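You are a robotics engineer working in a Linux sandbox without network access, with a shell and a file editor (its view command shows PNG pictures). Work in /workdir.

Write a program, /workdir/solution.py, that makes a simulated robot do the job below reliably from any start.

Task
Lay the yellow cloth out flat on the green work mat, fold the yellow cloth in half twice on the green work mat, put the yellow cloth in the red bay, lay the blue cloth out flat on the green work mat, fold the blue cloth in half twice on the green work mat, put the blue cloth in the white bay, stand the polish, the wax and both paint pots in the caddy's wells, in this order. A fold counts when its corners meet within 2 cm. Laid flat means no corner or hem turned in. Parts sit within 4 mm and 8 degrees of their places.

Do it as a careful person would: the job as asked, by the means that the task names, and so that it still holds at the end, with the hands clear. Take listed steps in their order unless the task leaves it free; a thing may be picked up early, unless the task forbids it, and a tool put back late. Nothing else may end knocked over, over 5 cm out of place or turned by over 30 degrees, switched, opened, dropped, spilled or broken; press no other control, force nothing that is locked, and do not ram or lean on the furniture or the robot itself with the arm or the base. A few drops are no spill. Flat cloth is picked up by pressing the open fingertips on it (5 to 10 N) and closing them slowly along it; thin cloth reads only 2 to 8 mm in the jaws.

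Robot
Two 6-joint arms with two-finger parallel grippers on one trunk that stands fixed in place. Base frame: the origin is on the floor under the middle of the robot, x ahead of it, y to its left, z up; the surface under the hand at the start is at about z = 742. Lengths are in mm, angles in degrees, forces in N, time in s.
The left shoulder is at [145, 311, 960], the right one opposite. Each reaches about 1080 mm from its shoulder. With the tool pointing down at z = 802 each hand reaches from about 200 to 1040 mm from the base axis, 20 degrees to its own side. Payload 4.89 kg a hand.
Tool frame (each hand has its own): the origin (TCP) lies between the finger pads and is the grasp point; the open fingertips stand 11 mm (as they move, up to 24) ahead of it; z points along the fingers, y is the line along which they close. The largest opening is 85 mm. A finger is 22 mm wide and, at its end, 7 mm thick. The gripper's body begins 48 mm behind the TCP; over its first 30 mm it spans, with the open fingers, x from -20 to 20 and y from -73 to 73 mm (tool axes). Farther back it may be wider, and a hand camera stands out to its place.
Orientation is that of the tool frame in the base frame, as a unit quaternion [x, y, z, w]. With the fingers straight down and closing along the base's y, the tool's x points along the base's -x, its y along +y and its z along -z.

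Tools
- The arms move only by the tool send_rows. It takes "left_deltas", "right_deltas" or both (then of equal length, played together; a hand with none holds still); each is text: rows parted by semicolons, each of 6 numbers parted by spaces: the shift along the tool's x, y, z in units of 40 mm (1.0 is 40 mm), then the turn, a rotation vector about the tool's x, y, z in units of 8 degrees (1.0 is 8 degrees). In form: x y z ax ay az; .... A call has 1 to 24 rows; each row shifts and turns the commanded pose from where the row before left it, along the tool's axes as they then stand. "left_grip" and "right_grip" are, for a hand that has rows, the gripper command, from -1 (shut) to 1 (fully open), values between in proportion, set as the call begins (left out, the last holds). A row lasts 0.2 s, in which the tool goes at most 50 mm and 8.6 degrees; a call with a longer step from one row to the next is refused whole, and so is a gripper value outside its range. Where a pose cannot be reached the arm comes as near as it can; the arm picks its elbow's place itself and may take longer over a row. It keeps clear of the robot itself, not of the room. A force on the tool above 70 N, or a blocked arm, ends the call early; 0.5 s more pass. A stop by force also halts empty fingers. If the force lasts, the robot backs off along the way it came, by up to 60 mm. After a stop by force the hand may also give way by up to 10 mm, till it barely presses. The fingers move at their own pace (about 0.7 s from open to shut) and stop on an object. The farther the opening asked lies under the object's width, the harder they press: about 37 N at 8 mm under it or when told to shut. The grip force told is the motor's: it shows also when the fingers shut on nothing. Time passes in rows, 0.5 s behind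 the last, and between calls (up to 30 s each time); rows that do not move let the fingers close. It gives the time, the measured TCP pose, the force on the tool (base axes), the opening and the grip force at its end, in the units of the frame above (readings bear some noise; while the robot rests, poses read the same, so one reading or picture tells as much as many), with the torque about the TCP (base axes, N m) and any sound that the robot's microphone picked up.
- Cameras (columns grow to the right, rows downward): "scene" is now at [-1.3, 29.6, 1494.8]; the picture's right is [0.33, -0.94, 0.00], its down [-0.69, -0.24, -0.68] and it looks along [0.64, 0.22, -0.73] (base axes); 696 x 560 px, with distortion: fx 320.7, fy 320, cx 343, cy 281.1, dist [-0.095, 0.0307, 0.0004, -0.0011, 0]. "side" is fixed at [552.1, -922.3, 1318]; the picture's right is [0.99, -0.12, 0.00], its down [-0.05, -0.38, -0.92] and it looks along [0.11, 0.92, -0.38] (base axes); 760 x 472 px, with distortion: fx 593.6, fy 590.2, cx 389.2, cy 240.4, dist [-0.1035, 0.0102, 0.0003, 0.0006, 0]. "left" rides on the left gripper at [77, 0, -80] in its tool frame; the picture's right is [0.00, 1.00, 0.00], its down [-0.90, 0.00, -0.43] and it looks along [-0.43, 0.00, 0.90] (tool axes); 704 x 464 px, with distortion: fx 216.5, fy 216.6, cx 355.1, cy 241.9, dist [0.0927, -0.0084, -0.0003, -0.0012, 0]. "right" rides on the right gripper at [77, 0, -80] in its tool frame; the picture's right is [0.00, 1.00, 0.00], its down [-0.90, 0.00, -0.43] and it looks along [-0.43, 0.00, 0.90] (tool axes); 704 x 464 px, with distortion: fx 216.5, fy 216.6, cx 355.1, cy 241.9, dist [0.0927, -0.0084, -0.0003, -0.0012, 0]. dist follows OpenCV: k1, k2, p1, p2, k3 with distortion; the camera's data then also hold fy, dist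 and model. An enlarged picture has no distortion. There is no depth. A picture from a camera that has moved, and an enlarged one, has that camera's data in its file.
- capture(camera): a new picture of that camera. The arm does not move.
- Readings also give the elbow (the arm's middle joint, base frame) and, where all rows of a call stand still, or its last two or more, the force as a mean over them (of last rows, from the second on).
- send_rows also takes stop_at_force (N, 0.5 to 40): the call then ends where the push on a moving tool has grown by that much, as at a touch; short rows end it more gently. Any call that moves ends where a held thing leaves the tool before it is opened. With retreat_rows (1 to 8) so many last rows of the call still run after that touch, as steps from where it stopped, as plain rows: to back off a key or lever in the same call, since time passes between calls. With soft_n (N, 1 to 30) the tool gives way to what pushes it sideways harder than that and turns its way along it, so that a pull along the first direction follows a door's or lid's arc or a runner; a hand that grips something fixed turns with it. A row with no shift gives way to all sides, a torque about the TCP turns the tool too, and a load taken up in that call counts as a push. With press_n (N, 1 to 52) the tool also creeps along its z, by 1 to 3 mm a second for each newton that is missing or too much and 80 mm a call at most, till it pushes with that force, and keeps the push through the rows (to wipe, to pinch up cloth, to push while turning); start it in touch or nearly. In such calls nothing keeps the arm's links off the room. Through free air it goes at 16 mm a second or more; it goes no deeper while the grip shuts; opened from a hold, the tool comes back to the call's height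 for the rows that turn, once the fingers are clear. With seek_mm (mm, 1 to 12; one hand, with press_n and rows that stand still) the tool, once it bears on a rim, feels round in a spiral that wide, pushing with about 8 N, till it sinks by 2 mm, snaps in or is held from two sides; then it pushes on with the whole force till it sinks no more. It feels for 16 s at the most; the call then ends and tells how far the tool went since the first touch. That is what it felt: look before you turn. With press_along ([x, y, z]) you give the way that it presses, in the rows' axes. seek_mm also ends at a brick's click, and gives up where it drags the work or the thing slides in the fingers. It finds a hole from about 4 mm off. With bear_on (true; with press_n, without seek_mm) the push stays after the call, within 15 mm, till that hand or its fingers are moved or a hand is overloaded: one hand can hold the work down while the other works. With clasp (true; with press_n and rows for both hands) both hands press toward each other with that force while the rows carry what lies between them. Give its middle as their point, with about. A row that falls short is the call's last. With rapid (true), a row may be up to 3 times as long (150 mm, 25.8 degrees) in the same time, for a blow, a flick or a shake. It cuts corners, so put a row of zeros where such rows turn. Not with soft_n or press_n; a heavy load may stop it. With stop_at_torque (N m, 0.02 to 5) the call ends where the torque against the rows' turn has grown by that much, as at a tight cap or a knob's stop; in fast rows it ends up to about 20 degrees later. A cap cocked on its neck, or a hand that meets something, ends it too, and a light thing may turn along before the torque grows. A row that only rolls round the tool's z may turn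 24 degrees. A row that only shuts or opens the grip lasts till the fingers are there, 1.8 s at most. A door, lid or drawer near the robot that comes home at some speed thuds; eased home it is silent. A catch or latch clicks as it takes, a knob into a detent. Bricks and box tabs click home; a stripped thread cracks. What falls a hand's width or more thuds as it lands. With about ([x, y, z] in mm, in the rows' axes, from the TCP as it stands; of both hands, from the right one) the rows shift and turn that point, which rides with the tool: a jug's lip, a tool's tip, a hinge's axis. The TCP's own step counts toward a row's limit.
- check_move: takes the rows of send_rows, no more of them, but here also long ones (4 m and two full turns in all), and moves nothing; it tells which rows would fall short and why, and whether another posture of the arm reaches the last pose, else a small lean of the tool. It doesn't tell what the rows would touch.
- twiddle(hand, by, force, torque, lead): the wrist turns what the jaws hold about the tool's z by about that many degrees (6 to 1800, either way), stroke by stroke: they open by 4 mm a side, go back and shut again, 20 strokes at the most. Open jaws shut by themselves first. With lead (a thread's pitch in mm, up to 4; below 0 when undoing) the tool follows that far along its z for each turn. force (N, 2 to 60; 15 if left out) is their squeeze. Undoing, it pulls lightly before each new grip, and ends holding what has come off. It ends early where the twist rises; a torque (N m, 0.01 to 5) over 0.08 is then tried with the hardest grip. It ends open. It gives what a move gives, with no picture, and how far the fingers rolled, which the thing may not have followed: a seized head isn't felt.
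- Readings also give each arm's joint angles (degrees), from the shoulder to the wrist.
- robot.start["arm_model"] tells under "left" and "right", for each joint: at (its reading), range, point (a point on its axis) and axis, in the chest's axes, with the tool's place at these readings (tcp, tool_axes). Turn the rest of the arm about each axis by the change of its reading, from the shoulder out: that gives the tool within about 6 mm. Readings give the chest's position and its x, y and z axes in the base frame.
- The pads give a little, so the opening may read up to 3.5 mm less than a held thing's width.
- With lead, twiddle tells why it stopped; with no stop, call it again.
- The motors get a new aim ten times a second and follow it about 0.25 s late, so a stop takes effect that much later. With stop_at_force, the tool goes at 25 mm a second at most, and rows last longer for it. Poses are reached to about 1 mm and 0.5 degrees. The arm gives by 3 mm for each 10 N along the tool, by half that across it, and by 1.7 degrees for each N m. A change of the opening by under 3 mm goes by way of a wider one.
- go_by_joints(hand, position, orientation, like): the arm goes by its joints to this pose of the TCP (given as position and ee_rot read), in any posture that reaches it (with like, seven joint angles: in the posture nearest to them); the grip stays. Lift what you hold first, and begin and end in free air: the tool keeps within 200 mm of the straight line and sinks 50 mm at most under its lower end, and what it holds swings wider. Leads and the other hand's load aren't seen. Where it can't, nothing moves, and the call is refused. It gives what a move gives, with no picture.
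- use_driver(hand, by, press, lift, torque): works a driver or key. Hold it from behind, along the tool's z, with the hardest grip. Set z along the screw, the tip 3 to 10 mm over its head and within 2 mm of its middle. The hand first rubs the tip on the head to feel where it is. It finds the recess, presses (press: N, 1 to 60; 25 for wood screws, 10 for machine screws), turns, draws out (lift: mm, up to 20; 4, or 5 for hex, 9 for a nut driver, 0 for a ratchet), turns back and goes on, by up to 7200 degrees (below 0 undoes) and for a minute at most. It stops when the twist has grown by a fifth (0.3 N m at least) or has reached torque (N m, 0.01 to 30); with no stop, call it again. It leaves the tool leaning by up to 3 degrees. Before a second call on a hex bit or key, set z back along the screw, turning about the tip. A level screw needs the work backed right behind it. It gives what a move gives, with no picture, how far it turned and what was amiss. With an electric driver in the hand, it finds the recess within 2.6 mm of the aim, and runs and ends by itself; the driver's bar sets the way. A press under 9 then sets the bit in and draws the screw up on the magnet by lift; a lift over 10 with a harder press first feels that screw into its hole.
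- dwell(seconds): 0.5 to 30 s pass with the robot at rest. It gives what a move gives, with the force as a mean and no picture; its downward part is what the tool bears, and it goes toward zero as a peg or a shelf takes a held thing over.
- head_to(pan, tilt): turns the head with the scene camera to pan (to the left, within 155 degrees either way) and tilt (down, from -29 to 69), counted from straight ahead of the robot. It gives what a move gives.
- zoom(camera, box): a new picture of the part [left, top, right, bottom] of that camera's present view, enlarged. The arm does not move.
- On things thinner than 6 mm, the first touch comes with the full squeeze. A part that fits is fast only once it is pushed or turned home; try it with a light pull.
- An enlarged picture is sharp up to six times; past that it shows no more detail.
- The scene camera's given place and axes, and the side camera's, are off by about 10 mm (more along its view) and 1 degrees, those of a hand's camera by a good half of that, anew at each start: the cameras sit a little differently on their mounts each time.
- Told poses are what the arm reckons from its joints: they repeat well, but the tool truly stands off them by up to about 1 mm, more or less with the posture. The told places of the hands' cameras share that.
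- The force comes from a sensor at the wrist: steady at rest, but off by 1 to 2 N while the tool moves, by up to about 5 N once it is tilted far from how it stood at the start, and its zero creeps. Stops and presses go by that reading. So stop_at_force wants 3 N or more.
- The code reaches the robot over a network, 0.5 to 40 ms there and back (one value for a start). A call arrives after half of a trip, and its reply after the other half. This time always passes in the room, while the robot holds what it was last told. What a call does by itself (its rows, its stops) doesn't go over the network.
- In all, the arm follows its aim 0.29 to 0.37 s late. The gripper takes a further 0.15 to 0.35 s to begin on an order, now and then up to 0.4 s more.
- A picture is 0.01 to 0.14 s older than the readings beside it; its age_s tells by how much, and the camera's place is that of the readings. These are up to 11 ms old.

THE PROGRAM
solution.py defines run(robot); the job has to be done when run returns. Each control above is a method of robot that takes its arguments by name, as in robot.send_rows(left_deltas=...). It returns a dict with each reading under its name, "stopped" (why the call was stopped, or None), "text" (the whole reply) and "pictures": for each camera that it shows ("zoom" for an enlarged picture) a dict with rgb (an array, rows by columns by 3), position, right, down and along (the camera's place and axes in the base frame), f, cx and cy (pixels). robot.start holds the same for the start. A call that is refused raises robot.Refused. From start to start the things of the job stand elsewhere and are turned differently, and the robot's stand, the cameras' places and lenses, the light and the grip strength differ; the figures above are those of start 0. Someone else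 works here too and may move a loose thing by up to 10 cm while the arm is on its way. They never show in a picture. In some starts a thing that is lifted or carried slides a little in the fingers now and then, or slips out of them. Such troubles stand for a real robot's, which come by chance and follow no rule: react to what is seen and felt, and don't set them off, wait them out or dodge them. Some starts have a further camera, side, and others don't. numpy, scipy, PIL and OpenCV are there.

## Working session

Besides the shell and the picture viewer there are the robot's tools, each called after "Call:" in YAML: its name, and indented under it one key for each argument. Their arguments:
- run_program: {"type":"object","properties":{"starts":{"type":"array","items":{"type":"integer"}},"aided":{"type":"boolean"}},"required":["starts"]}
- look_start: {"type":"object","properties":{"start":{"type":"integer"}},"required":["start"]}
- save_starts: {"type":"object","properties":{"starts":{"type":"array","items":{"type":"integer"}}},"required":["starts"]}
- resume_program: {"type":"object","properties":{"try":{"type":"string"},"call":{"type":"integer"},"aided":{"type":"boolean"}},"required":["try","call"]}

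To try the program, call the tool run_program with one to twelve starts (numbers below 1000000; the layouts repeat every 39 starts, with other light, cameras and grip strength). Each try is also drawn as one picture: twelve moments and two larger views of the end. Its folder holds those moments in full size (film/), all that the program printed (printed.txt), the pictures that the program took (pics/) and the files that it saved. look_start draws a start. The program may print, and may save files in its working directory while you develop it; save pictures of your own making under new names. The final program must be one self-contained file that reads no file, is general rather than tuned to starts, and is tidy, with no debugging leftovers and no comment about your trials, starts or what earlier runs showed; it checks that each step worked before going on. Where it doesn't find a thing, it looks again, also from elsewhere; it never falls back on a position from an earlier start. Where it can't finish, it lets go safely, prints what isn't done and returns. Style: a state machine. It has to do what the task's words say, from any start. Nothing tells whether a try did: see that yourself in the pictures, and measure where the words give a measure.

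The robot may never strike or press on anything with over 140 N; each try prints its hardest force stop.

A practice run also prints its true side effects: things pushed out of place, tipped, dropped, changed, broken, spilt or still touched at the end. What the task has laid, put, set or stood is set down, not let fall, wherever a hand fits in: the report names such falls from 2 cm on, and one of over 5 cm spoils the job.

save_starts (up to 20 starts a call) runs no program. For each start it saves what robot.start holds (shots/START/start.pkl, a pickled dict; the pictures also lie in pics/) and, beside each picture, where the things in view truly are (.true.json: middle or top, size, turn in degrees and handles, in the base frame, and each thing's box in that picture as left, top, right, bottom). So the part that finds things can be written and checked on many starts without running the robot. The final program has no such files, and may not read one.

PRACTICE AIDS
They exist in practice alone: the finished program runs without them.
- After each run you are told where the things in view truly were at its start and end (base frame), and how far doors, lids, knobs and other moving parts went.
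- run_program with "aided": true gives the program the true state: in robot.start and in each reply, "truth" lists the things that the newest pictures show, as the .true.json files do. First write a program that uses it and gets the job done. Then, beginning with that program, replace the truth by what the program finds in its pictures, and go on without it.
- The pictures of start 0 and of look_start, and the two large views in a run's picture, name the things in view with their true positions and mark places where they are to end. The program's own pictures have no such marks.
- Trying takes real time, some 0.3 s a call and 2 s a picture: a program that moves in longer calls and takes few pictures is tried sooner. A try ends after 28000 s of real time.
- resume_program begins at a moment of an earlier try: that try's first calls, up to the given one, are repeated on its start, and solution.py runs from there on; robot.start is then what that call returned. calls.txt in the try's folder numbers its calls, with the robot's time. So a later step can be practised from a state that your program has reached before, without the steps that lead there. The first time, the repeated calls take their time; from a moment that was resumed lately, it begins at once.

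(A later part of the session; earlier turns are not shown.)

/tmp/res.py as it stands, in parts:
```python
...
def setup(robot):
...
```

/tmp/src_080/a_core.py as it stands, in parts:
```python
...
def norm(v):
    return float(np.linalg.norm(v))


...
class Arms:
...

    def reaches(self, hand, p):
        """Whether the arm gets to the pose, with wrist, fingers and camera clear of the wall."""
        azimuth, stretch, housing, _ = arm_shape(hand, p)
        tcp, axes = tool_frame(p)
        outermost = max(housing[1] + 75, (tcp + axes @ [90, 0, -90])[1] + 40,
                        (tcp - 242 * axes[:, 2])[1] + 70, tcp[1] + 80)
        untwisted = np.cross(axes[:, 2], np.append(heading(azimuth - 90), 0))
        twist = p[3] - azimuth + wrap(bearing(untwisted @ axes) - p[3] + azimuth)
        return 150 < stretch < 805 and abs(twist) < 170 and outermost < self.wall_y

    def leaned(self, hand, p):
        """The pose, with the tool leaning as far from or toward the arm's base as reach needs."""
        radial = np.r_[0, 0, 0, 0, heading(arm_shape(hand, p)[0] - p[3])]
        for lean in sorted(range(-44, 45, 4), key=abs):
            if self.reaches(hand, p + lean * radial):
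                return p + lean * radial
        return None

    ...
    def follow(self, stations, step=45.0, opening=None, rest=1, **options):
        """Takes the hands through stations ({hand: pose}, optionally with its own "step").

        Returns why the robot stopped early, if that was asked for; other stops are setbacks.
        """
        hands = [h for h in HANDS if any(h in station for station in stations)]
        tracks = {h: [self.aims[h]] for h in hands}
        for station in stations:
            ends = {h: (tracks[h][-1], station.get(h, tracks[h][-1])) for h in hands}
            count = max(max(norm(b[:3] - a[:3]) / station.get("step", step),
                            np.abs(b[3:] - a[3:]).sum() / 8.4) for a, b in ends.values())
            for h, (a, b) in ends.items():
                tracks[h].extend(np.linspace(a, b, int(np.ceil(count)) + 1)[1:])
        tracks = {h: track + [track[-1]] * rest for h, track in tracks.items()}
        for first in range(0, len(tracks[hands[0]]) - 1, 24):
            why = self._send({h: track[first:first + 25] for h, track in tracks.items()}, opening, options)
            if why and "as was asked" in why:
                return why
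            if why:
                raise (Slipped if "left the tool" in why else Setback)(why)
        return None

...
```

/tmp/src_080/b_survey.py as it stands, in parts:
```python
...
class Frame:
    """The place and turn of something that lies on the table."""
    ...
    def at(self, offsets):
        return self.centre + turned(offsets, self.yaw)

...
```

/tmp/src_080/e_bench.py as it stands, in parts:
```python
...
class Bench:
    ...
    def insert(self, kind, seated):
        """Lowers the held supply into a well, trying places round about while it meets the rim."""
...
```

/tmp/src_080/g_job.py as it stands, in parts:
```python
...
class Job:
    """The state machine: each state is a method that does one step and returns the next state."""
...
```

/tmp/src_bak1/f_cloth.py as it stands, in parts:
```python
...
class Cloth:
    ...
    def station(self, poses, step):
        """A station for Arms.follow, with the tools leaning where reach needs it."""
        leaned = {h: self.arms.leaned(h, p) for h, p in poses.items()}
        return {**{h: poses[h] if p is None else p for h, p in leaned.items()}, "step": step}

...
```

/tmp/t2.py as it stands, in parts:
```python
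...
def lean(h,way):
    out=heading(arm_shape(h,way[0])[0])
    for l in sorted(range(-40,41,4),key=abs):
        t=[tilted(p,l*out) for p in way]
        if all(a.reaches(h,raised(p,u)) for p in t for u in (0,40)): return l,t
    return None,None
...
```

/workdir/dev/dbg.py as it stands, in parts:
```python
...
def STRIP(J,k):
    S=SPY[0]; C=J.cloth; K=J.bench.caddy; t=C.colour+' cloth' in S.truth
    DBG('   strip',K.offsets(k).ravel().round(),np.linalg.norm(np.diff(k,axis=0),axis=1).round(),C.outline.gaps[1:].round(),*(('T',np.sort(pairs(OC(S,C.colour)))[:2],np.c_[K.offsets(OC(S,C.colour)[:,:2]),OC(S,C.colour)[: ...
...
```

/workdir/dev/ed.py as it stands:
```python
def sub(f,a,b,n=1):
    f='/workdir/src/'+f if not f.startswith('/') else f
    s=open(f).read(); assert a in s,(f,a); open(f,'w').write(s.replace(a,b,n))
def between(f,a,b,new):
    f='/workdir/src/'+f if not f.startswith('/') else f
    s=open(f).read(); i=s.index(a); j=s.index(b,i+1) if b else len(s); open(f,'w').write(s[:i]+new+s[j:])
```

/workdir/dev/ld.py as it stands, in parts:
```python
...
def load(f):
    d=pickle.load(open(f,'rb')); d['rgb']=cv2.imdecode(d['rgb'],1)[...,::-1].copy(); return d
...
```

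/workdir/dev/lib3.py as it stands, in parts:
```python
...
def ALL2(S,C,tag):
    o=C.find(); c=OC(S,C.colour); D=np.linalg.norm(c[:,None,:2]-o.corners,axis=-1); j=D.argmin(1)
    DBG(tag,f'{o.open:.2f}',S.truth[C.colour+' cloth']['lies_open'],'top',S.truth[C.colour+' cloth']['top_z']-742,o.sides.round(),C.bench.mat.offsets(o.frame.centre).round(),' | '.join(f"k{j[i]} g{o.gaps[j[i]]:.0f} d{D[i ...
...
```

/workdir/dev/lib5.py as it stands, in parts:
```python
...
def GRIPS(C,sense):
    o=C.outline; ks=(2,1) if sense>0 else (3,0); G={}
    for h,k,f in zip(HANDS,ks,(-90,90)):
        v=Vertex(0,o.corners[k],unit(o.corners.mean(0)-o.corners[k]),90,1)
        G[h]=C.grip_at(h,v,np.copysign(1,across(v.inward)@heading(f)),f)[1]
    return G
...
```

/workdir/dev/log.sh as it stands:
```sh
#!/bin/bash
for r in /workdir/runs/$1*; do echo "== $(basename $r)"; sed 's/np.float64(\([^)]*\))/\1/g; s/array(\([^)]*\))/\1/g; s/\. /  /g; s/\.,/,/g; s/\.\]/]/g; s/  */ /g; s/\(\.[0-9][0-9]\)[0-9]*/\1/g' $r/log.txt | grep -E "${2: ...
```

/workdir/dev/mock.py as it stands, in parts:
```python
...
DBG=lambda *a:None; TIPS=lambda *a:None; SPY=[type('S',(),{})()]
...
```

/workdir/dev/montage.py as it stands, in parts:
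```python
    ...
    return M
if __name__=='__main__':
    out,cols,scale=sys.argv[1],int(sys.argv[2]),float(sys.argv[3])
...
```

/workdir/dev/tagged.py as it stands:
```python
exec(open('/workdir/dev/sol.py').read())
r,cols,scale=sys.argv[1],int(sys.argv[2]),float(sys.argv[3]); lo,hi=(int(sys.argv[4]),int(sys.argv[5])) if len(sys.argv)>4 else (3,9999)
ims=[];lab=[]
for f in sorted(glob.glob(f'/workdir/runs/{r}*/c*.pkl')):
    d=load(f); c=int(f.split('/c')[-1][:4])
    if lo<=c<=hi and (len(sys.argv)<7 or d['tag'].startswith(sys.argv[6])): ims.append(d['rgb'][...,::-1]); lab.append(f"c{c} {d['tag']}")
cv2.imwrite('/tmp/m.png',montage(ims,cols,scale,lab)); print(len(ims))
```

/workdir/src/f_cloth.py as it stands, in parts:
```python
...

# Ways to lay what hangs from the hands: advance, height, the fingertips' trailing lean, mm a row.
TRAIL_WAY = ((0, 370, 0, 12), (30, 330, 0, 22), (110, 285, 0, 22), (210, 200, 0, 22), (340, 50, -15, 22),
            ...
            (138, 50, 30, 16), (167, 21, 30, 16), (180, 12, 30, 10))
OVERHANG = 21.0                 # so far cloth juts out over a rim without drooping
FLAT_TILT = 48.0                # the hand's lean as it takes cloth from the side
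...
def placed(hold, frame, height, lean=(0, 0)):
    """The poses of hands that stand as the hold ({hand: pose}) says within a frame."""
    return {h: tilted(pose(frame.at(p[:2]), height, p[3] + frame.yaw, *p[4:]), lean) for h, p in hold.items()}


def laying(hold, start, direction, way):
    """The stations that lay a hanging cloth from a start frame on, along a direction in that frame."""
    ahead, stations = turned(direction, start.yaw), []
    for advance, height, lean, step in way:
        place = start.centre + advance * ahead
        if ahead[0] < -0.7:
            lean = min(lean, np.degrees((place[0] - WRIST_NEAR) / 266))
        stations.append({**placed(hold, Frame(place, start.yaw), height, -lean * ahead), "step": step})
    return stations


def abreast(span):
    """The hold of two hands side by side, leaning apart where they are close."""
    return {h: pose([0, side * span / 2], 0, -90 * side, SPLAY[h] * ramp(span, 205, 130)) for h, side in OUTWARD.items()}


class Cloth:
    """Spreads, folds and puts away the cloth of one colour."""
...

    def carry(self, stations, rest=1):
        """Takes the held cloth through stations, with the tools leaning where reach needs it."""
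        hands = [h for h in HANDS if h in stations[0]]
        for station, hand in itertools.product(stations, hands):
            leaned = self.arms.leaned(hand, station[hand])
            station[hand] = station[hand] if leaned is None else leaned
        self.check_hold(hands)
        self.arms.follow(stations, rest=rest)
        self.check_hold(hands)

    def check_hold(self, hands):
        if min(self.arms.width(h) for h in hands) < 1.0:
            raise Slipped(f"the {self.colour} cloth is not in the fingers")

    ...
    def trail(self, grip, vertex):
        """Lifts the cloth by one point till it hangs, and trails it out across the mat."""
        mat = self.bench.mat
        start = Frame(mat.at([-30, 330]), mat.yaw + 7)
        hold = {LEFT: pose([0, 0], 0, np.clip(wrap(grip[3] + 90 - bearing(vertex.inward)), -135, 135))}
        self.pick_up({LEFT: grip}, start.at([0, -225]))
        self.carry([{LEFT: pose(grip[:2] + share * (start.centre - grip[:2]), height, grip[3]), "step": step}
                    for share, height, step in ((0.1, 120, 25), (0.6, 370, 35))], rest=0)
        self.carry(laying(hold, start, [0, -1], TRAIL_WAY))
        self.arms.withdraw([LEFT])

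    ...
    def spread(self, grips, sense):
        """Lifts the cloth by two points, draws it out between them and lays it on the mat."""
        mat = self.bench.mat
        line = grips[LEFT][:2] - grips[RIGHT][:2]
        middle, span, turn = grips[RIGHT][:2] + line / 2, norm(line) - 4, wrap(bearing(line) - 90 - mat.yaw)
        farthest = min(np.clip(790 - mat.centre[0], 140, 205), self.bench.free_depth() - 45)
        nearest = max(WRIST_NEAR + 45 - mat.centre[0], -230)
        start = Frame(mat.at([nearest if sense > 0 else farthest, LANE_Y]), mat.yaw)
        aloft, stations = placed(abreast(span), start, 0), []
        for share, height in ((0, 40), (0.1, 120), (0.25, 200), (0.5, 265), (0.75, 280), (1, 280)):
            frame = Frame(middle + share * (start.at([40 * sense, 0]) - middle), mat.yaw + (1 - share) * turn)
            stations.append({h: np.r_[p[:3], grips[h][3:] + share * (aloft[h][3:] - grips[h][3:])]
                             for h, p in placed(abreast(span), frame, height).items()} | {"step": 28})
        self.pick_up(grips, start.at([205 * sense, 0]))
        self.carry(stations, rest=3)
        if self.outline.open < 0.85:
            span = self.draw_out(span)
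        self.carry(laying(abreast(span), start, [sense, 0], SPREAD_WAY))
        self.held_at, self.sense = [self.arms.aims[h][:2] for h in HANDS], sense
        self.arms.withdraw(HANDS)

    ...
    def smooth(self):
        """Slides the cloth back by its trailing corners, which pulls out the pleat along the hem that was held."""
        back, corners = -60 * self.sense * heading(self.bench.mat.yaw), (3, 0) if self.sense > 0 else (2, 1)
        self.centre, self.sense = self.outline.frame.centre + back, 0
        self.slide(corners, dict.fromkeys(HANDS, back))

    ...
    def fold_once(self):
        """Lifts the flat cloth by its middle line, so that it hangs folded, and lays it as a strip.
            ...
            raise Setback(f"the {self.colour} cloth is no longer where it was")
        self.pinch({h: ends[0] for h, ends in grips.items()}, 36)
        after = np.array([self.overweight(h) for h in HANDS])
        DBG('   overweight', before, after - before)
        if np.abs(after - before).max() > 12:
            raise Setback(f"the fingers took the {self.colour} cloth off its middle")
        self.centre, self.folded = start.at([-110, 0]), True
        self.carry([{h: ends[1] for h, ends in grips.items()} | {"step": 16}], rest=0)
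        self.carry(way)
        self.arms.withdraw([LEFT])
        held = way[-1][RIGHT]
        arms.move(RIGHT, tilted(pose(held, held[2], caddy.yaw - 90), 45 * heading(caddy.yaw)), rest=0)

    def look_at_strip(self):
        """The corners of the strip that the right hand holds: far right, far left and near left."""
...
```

```bash
cd /workdir && cat > /tmp/opt2.py <<'E'
import numpy as np,sys
def sim(W,L,V,N=8,dt=0.004):
    K=len(V); W=np.repeat(W,K,0); M=len(W); tau,c,l=[np.tile(np.array(V,np.float32)[:,i],M//K) for i in range(3)]
    W=(W[...,0]+1j*W[...,1]).T.astype(np.complex64); seg=L*l/N; h=W[0].copy(); x=(h-1j*seg*np.arange(N+1)[:,None]).astype(np.complex64); v=0*x
    ang=np.full(M,np.nan); slack=np.zeros(M); lx=np.zeros(M); top=np.zeros(M)
    for t in np.arange(0,len(W)*.2+.2,dt):
        i=min(int(t/.2),len(W)-1); j=min(i+1,len(W)-1); a=W[i]+(W[j]-W[i])*np.float32(t/.2-i)
        h+=(a-h)*dt/tau; v-=9810j*dt; v*=1-c*dt; y=x+v*dt
        for it in range(14):
            for o in (0,1):
                y[0]=h; A=y[o:-1:2]; B=y[o+1::2]; d=B-A; e=d*(.5-.5*seg/np.abs(d)); A+=e; B-=e
        pen=np.maximum(-y.imag,0); y+=1j*pen-np.clip((y-x).real,-.33*pen,.33*pen); v=(y-x)/dt; x=y
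        d=x[-2]-x[-1]; new=(pen[-2:].max(0)>0)&np.isnan(ang); q=np.degrees(np.arctan2(d.real,d.imag)); ang[new]=q[new]; lx[new]=x[-1].real[new]; top=np.maximum(top,q)
    slack=L*l-(h-x[-1]).real
    return [a.reshape(-1,K) for a in (np.nan_to_num(ang),slack,lx,top)]
def opt(w0,L,V,back,hmax,n=14):
    w0=np.array(w0,float); mu=w0.copy(); sd=np.ones_like(w0)*L/11; sd[-1]=0; R=np.random.default_rng(0)
    for it in range(n):
        W=mu+sd*R.normal(size=(150,*mu.shape)); W[0]=mu; W[...,0]=np.clip(W[...,0],0,max(back,w0[-1,0])); W[:,0,0]=np.minimum(W[:,0,0],back); W[...,1]=np.clip(W[...,1],w0[-1,1],hmax)
        a,s,lx,top=sim(W,L,V); step=np.linalg.norm(np.diff(W,axis=1),axis=-1)
        f=np.minimum(a,80).min(1)*.6+.4*np.minimum(a,80).mean(1)-.6*np.maximum(s-10,0).mean(1)-np.maximum(step-140,0).sum(1)-.3*np.maximum(top-115,0).mean(1)
        e=W[np.argsort(-f)[:20]]; last=(W[0].round().astype(int).tolist(),a[0].round(),s[0].round(),lx[0].round(),top[0].round()); mu=e.mean(0); sd=.7*e.std(0)+.3*sd
    print(*last)
V=lambda a,b:[(.05,1.5,1),(.1,3,1),(.16,4,1),(.1,3,a),(.1,3,b)]
if __name__=='__main__':
  opt([(220,290),(110,290),(0,285),(60,215),(150,100),(205,40),(225,28)],225,V(.87,1.15),230,300)
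  opt([(140,165),(100,165),(0,160),(50,90),(115,35),(130,25)],125,V(.93,1.08),150,175)
E
time python3 /tmp/opt2.py
```

```text
[[227, 285], [109, 293], [1, 282], [128, 230], [125, 95], [198, 45], [225, 28]] [154.  90.  66.  90.  92.] [ 9. 10. 10. 11.  9.] [ 15. -15.  -4.  15. -44.] [155.  96.  90. 101.  92.]
[[149, 163], [124, 172], [1, 172], [83, 86], [89, 26], [130, 25]] [138.  84.  56.  78.  90.] [21. 11. 10. 11. 10.] [ 20.  -3.   7.   5. -11.] [143.  90.  90.  91.  90.]
real	0m8.799s
user	0m8.872s
sys	0m0.020s
```

```bash
cd /workdir && python3 - <<'E'
import sys; sys.path.insert(0,'dev')
from ed import *
between('f_cloth.py',"# Ways to lay what hangs","OVERHANG =",'''# Ways to lay what hangs from the hands: advance, height, and the fingertips' trailing lean.
# The last two are swings, a row to each point: they throw the hem out, so that it lands flat.
TRAIL_WAY = ((0, 370, 0), (30, 330, 0), (110, 285, 0), (210, 200, 0), (340, 50, -15), (370, 20, -15))
SPREAD_WAY = ((265, 285, 0), (155, 290, 0), (45, 282, 0), (155, 225, 0), (180, 95, -8), (245, 42, -15),
              (285, 26, -15), (305, 18, -15))
FOLD_WAY = ((160, 168, 0), (135, 170, 0), (30, 170, 0), (108, 90, 15), (128, 30, 30), (165, 20, 30), (180, 12, 30))
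''')
sub('f_cloth.py',"for advance, height, lean, step in way:","for advance, height, lean in way:")
sub('f_cloth.py','''stations.append({**placed(hold, Frame(place, start.yaw), height, -lean * ahead), "step": step})''','''stations.append(placed(hold, Frame(place, start.yaw), height, -lean * ahead))''')
sub('f_cloth.py',"def carry(self, stations, rest=1):","def carry(self, stations, **options):")
sub('f_cloth.py',"leaned = self.arms.leaned(hand, station[hand])","leaned = self.arms.leaned(hand, station[hand], spare)")
sub('f_cloth.py',"def carry(self, stations, **options):","def carry(self, stations, spare=0, **options):")
sub('f_cloth.py','''        self.arms.follow(stations, rest=rest)
        self.check_hold(hands)
''','''        self.arms.follow(stations, **options)
        self.check_hold(hands)

    def swing(self, stations):
        self.carry(stations[:1], 30, step=25, rest=2)
        t = self.arms.readings['time_s']  # DBG
        self.carry(stations[1:], 30, step=145, rapid=True)
        DBG('   swing', round(self.arms.readings['time_s'] - t - 0.2 * len(stations), 2))
''')
sub('f_cloth.py',"self.carry(laying(hold, start, [0, -1], TRAIL_WAY))","self.carry(laying(hold, start, [0, -1], TRAIL_WAY), step=22)")
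sub('f_cloth.py',"start.at([40 * sense, 0])","start.at([SPREAD_WAY[0][0] * sense, 0])")
sub('f_cloth.py',"self.carry(laying(abreast(span), start, [sense, 0], SPREAD_WAY))","self.swing(laying(abreast(span), start, [sense, 0], SPREAD_WAY))")
sub('f_cloth.py',"        self.carry(way)\n","        self.swing(way)\n")
sub('a_core.py',"def reaches(self, hand, p):","def reaches(self, hand, p, spare=0):")
sub('a_core.py',"150 < stretch < 805 and","150 < stretch < 805 - spare and")
sub('a_core.py',"def leaned(self, hand, p):","def leaned(self, hand, p, spare=0):")
sub('a_core.py','''            if self.reaches(hand, p + lean * radial):
                return p + lean * radial
        return None''','''            if self.reaches(hand, p + lean * radial, spare):
                return p + lean * radial
        return self.leaned(hand, p, spare - 10) if spare > 0 else None''')
sub('a_core.py',"np.abs(b[3:] - a[3:]).sum() / 8.4)","np.abs(b[3:] - a[3:]).sum() / turn)")
sub('a_core.py',"        tracks = {h: [self.aims[h]] for h in hands}\n","        tracks = {h: [self.aims[h]] for h in hands}\n        turn = 25.5 if options.get(\"rapid\") else 8.4\n")
E
cat /tmp/t3.py | cut -c1-200; cat dev/mock.py | cut -c1-200
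cat > dev/e48.py <<'E'
def run(robot):
    S,A,B=setup(robot); C=Cloth(B,'yellow'); C.centre=B.mat.at([0,80]); ALL2(S,C,'before')
    for s in (-1,1):
        C.spread(GRIPS(C,s),s); o=ALL2(S,C,'spread')
    C.smooth(); ALL2(S,C,'smooth')
    C.fold_once(); k=C.look_at_strip(); J=Job.__new__(Job); J.cloths=[C]; J.bench=B; STRIP(J,k)
E
dev/mk.sh /tmp/res.py dev/lib3.py dev/lib5.py dev/e48.py
```

```text
exec(open('/workdir/dev/mock.py').read()); SLOW=False
for m in MATS:
    A,B=world(m); C=Cloth(B,'yellow'); out=[]
    def tr(n,f):
        try: f(); r=A.rep().split(' st ')[0]; out.append(n+' '+r.split(' ',1)[1].replace('bad [0, 0]',''))
        except Setback as e: out.append(n+' FAIL'); A.rec=[]
        A.aims={LEFT:pose([m[0],m[1]+100],300),RIGHT:B.aside()}
    for i in range(4):
        C.outline=rect(C.home().centre,127); C.outline.gaps[i]=16; tr(f'b{i}',lambda:C.glide(C.brink()))
    g=C.brink(); C.outline=rect(g.centre,127,44); C.outline.gaps[2]=16; tr('to',C.turn_out)
    C.outline=rect(C.home().centre,127,44); tr('h+',lambda:C.glide(C.home())); C.outline=rect(C.home().centre,127,-44); tr('h-',lambda:C.glide(C.home()))
    for d in (-1,1):
        k=Frame(C.home().centre).at(SQUARE*125+[[0,-5*d],[0,5*d],[0,5*d],[0,-5*d]]); C.outline=Outline(np.vstack([np.linspace(a,b,int(norm(b-a)),endpoint=False) for a,b in zip(k,np.roll(k,-1,0))])); t
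    C.overweight=lambda h:0; C.outline=rect(C.home().centre,127); tr('f1',C.fold_once)
    C.outline=rect(B.caddy.at([max(78,624-B.caddy.centre[0])-63,250]),64); tr('pa',C.put_away)
    print(m,' | '.join(out).replace('gap ',''))
exec(open('/workdir/dev/sol.py').read())
DBG=lambda *a:None; TIPS=lambda *a:None; SPY=[type('S',(),{})()]
class MA(Arms):
    def __init__(s,m): s.wall_y=m[1]+545; s.aims={LEFT:pose([m[0],m[1]+100],300),RIGHT:pose([430,m[1]-420],200,50)}; s.rec=[]
    def width(s,h): return 2.0
    def force(s,h): return np.array([0,0,np.clip(6*(2.5-s.aims[h][2]),0,6)])
    def pose(s,h): return s.aims[h].copy()
    def _send(s,tracks,opening,options):
        for i in range(1,len(next(iter(tracks.values())))):
            s.aims.update({h:t[i] for h,t in tracks.items()}); s.rec.append(dict(s.aims))
    def rep(s):
        R=s.rec; s.rec=[]; W=lambda p:(tool_frame(p)[0]-242*tool_frame(p)[1][:,2])
        return f"n{len(R)} gap {min(hand_gap(r) for r in R):.0f} bad {[sum(not s.reaches(h,r[h]) for r in R) for h in HANDS]} st {[round(max(arm_shape(h,r[h])[1] for r in R)) for h in HANDS]} wx {min(
def world(m):
    A=MA(m); B=Bench.__new__(Bench); B.arms=A; B.mat=Frame(m); B.caddy=Frame(np.add(m,CADDY_OFFSET)); B.supplies=[]; return A,B
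def rect(c,half,yaw=0):
    k=Frame(c,yaw).at(SQUARE*half); return Outline(np.vstack([np.linspace(a,b,int(norm(b-a)),endpoint=False) for a,b in zip(k,np.roll(k,-1,0))]))
MATS=[(490,95),(490,195),(490,295),(540,145),(540,245),(590,195),(640,45),(640,195),(640,245),(690,195),(740,145)]
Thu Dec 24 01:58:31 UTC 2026
```

Call:
resume_program:
  try: "073_start12"
  call: 143
  aided: true

```text
start 12: the program ran to its end; ended at 397 s after 67 calls; force stops 0; side effects: pk yellow cloth is still touched; picture: runs/085_start12/film.png
truly, at the start (base frame, mm): yellow cloth middle [425.0, 711.0, 754.0], its own corners [[379.0, 789.0, 741.0], [395.0, 702.0, 741.0], [444.0, 616.0, 741.0], [548.0, 722.0, 744.0]], 32% lying open; green work mat top [490.0, 295.0, 742.0], turned -90.0 degrees; red bay top [389.0, 103.0, 746.0], turned -90.0 degrees; blue cloth middle [694.0, 679.0, 755.0], its own corners [[597.0, 716.0, 749.0], [680.0, 655.0, 741.0], [820.0, 611.0, 741.0], [679.0, 782.0, 745.0]], 38% lying open; white bay top [617.0, 103.0, 746.0], turned -90.0 degrees; polish bottle middle [427.0, 443.0, 786.0], turned 62.0 degrees; wax tin middle [425.0, 355.0, 760.0], turned 136.0 degrees; paint pot middle [649.0, 417.0, 762.0], turned -49.0 degrees; paint pot middle [522.0, 295.0, 762.0], turned -166.0 degrees; polishing caddy middle [503.0, 103.0, 752.0], turned -90.0 degrees; instruction sheet middle [385.0, -150.0, 750.0], its own corners [[273.0, -87.0, 750.0], [288.0, -235.0, 750.0], [497.0, -213.0, 750.0], [482.0, -66.0, 750.0]], 100% lying open
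truly, at the end (base frame, mm): yellow cloth middle [561.0, 289.0, 750.0], its own corners [[621.0, 165.0, 771.0], [608.0, 411.0, 744.0], [622.0, 416.0, 743.0], [620.0, 167.0, 763.0]], 48% lying open; green work mat top [490.0, 295.0, 742.0], turned -90.0 degrees; red bay top [389.0, 103.0, 746.0], turned -90.0 degrees; blue cloth middle [694.0, 679.0, 755.0], its own corners [[597.0, 716.0, 749.0], [680.0, 655.0, 741.0], [820.0, 611.0, 741.0], [679.0, 782.0, 745.0]], 38% lying open; white bay top [617.0, 103.0, 746.0], turned -90.0 degrees; polish bottle middle [765.0, 485.0, 784.0], turned 63.0 degrees; wax tin middle [765.0, 244.0, 758.0], turned 135.0 degrees; paint pot middle [766.0, 404.0, 760.0], turned -49.0 degrees; paint pot middle [766.0, 325.0, 760.0], turned -166.0 degrees; polishing caddy middle [503.0, 103.0, 752.0], turned -90.0 degrees; instruction sheet middle [385.0, -150.0, 750.0], its own corners [[273.0, -87.0, 750.0], [288.0, -235.0, 750.0], [497.0, -213.0, 750.0], [482.0, -66.0, 750.0]], 100% lying open
truly, parts that move: parts scale tare button slides from 0 (shut) to 2 (open) mm: -0 at the start, -0 to -0 on the way, -0 at the end
```

```bash
cd /workdir; dev/log.sh 085; python3 dev/tagged.py 085_start12 3 0.7 3 999; grep rapid runs/085*/trace.txt | cut -c1-60
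```

```text
== 085_start12
[3 271s] before 1.03 0.97 top 7.0 [253 259 255 258] [42 79] k1 g1 d3 z5 | k2 g17 d30 z1 | k3 g1 d1 z1 | k0 g4 d4 z1
[12 291s] shut ('l', 269, 0, 2.1, 9.18, 2.4) ('r', 662, 0, 1.4, 7.61, 2.0)
[15 298s] swing 0.9
[19 305s] spread 0.94 0.89 top 24.0 [238 262 218 257] [-3 83] k1 g1 d3 z6 | k2 g13 d24 z0 | k3 g0 d11 z1 | k0 g7 d12 z1
[28 325s] shut ('l', 417, 0, 1.4, 7.09, 2.4) ('r', 754, 0, 1.4, 6.4, 2.0)
[31 333s] swing 0.7
[35 340s] spread 1.03 0.97 top 12.0 [240 259 248 260] [75 75] k1 g3 d3 z1 | k2 g6 d19 z1 | k3 g2 d3 z1 | k0 g3 d5 z6
[46 360s] smooth 1.05 1.0 top 10.0 [252 262 252 259] [21 75] k1 g2 d3 z5 | k2 g9 d11 z1 | k3 g2 d4 z1 | k0 g2 d4 z5
[48 365s] along l [-132 129]
[49 365s] along r [-130 122]
[57 382s] shut ('l', 336, 0, 1.4, 8.72, 2.4) ('r', 706, 0, 1.5, 6.55, 2.0)
[58 382s] along l [-117 114]
[59 382s] along r [-114 109]
[59 382s] overweight [-3 -8] [0 3]
[62 389s] swing 0.9
[67 397s] strip [122 62 120 314 -6 314] [252 126] [3 2 1] T [ 8 15] [119 61 29 105 307 2 119 312 1 118 63 21]
9
15 298.4 l 9 [  0.  -17.5 290.7] {'rapid': True} -> [395.5 4
15 298.4 r 9 [ 10.3  27.5 279. ] {'rapid': True} -> [395.3 2
31 332.7 l 8 [  0.   17.5 290.7] {'rapid': True} -> [654.8 4
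31 332.7 r 8 [ -5.  -25.6 263.4] {'rapid': True} -> [654.1 2
62 388.6 l 7 [  0.  -49.3 122. ] {'rapid': True} -> [498.7 4
62 388.6 r 7 [  0.  -43.4  99.1] {'rapid': True} -> [499.1 1
```

View /tmp/m.png

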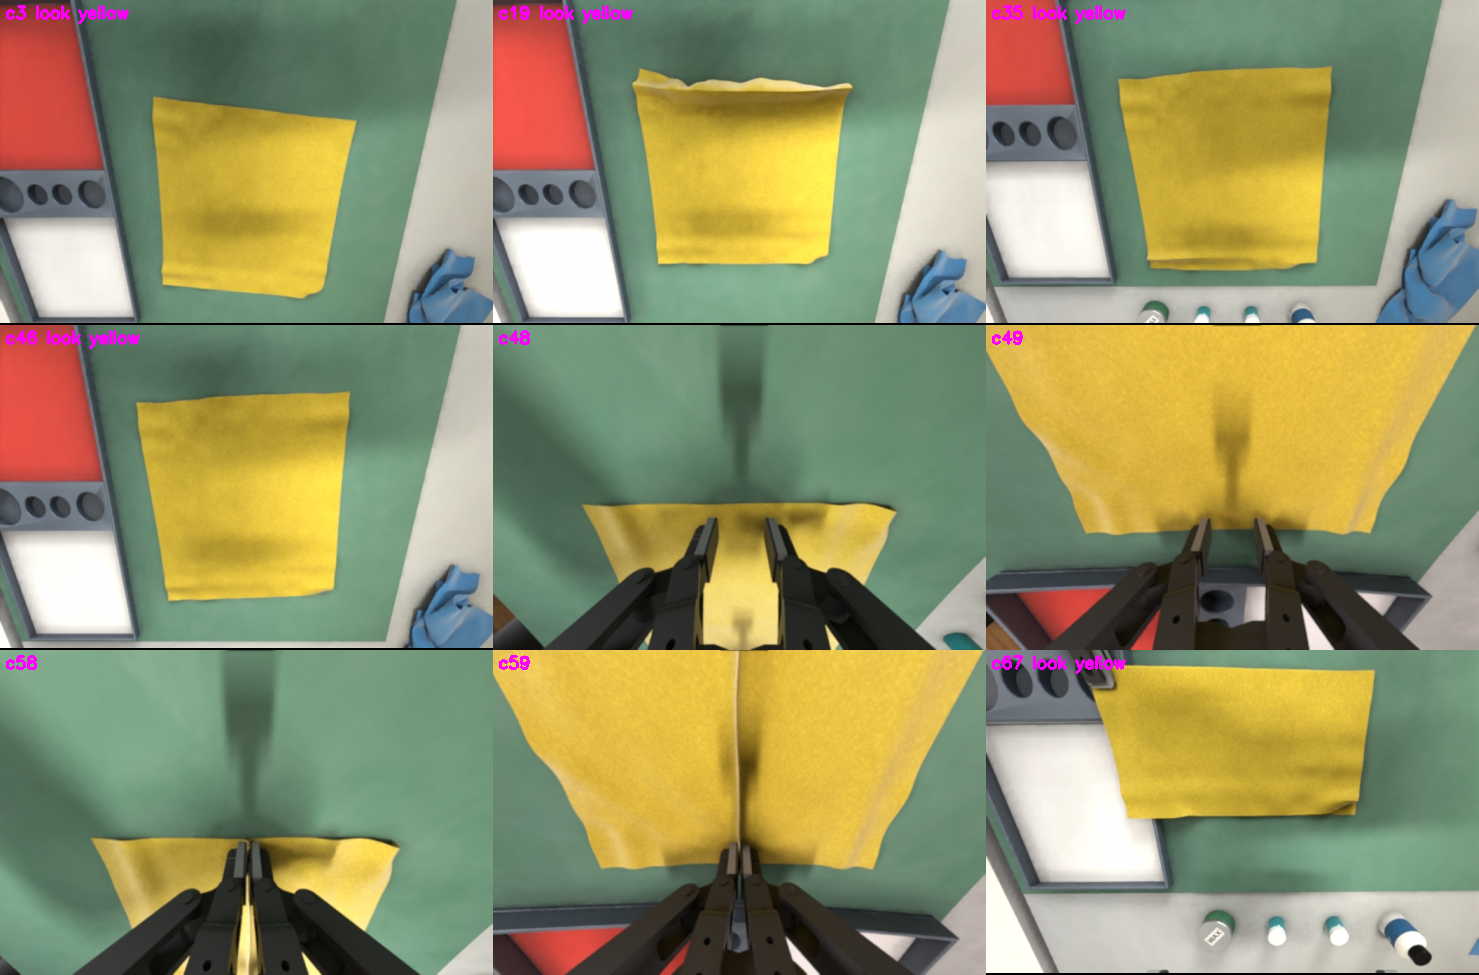

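```bash
cd /workdir && python3 dev/tagged.py 080_start15 3 0.6 58 100; awk '$1>=60 && $1<=76' runs/080_start15/trace.txt | sed "s/{.*} ->/->/; s/  */ /g" | cut -c1-110 | tail -8; ls shots | wc -l; cat > /tmp/ov.py <<'E'
import glob,json,numpy as np
out=[]
for d in sorted(glob.glob('/workdir/shots/*'),key=lambda s:int(s.split('/')[-1])):
    T={}
    for f in glob.glob(d+'/pics/*.true.json'):
        j=json.load(open(f)); j=j if isinstance(j,list) else j.get('things',j)
        for t in j: T[t['name']]=t
    if 'yellow cloth' in T and 'blue cloth' in T:
        y,b=(np.array(T[n+' cloth']['own_corners']) for n in('yellow','blue')); D=np.linalg.norm(y[:,None,:2]-b[:,:2],axis=-1); m=T['green work mat']['top']
        out.append((int(d.split('/')[-1]),int(D.min()),int(b[:,0].min()-y[:,0].max()),int(b[:,0].min()-m[0])))
print(out)
E
python3 /tmp/ov.py
```

```text
3
70 116.0 l 13 [ 32.1 -93.6 -371. ] -> [464.5 525.1 367.8] F [-0.3, -0.5, 0.0] m - w 2.6 
71 121.5 l 24 [-44.8 -5.1 13.3] -> [511.3 467.2 355.5] F [0.1, 0.4, -0.2] m - w 2.6 
72 127.1 l 24 [-222.9 223.2 338.9] -> [552.4 130.4 32.4] F [0.7, -0.9, -0.6] m - w 2.6 
73 128.2 l 2 [-7.5 7.5 18.4] -> [553.6 115.8 17. ] F [0.4, -0.2, -0.3] m - w 2.6 
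74 129.9 l 3 [0. 0. 0.] -> [553.6 115.8 17. ] F [0.9, -0.7, -0.6] m -0.55 w 30.4 
75 131.7 l 5 [ -4.6 4.6 -54.2] -> [552.8 123.5 71.6] F [-0.3, -0.8, -0.6] m - w 30.4 
76 136.4 l 20 [ 54.4 92. -260.5] -> [581.9 253.6 328.5] F [0.0, 0.1, 0.2] m - w 84.8 
76 136.4 r 20 [0. 0. 0.] -> [ 429.6 -273.5 200.1] F [0.2, -0.8, 0.3] m - w 85.1 
39
[(0, 90, 73, 39), (1, 127, 87, 22), (2, 107, 79, 78), (3, 114, 67, 98), (4, 81, -2, 46), (5, 78, 42, 75), (6, 74, 74, 99), (7, 89, 89, 89), (8, 56, 52, 27), (9, 123, 111, 106), (10, 190, 182, 90), (11, 124, 75, 100), (12, 49, 49, 107), (13, 66, 44, 58), (14, 70, 23, 15), (15, 29, -8, 17), (16, 109, 72, 81), (17, 43, 17, 42), (18, 63, 48, 54), (19, 78, 67, 76), (20, 35, 0, 70), (21, 106, 96, 19), (22, 114, 103, 70), (23, 82, 28, 60), (24, 75, 0, 59), (25, 95, 70, 94), (26, 70, 26, 62), (27, 132, 82, 30), (28, 123, 52, 109), (29, 87, 79, 75), (30, 69, 14, 19), (31, 73, 62, 79), (32, 56, 56, 75), (33, 152, 128, 90), (34, 58, 12, 69), (35, 93, 33, 59), (36, 97, 67, 68), (37, 96, 71, 86), (38, 59, -6, 21)]
```

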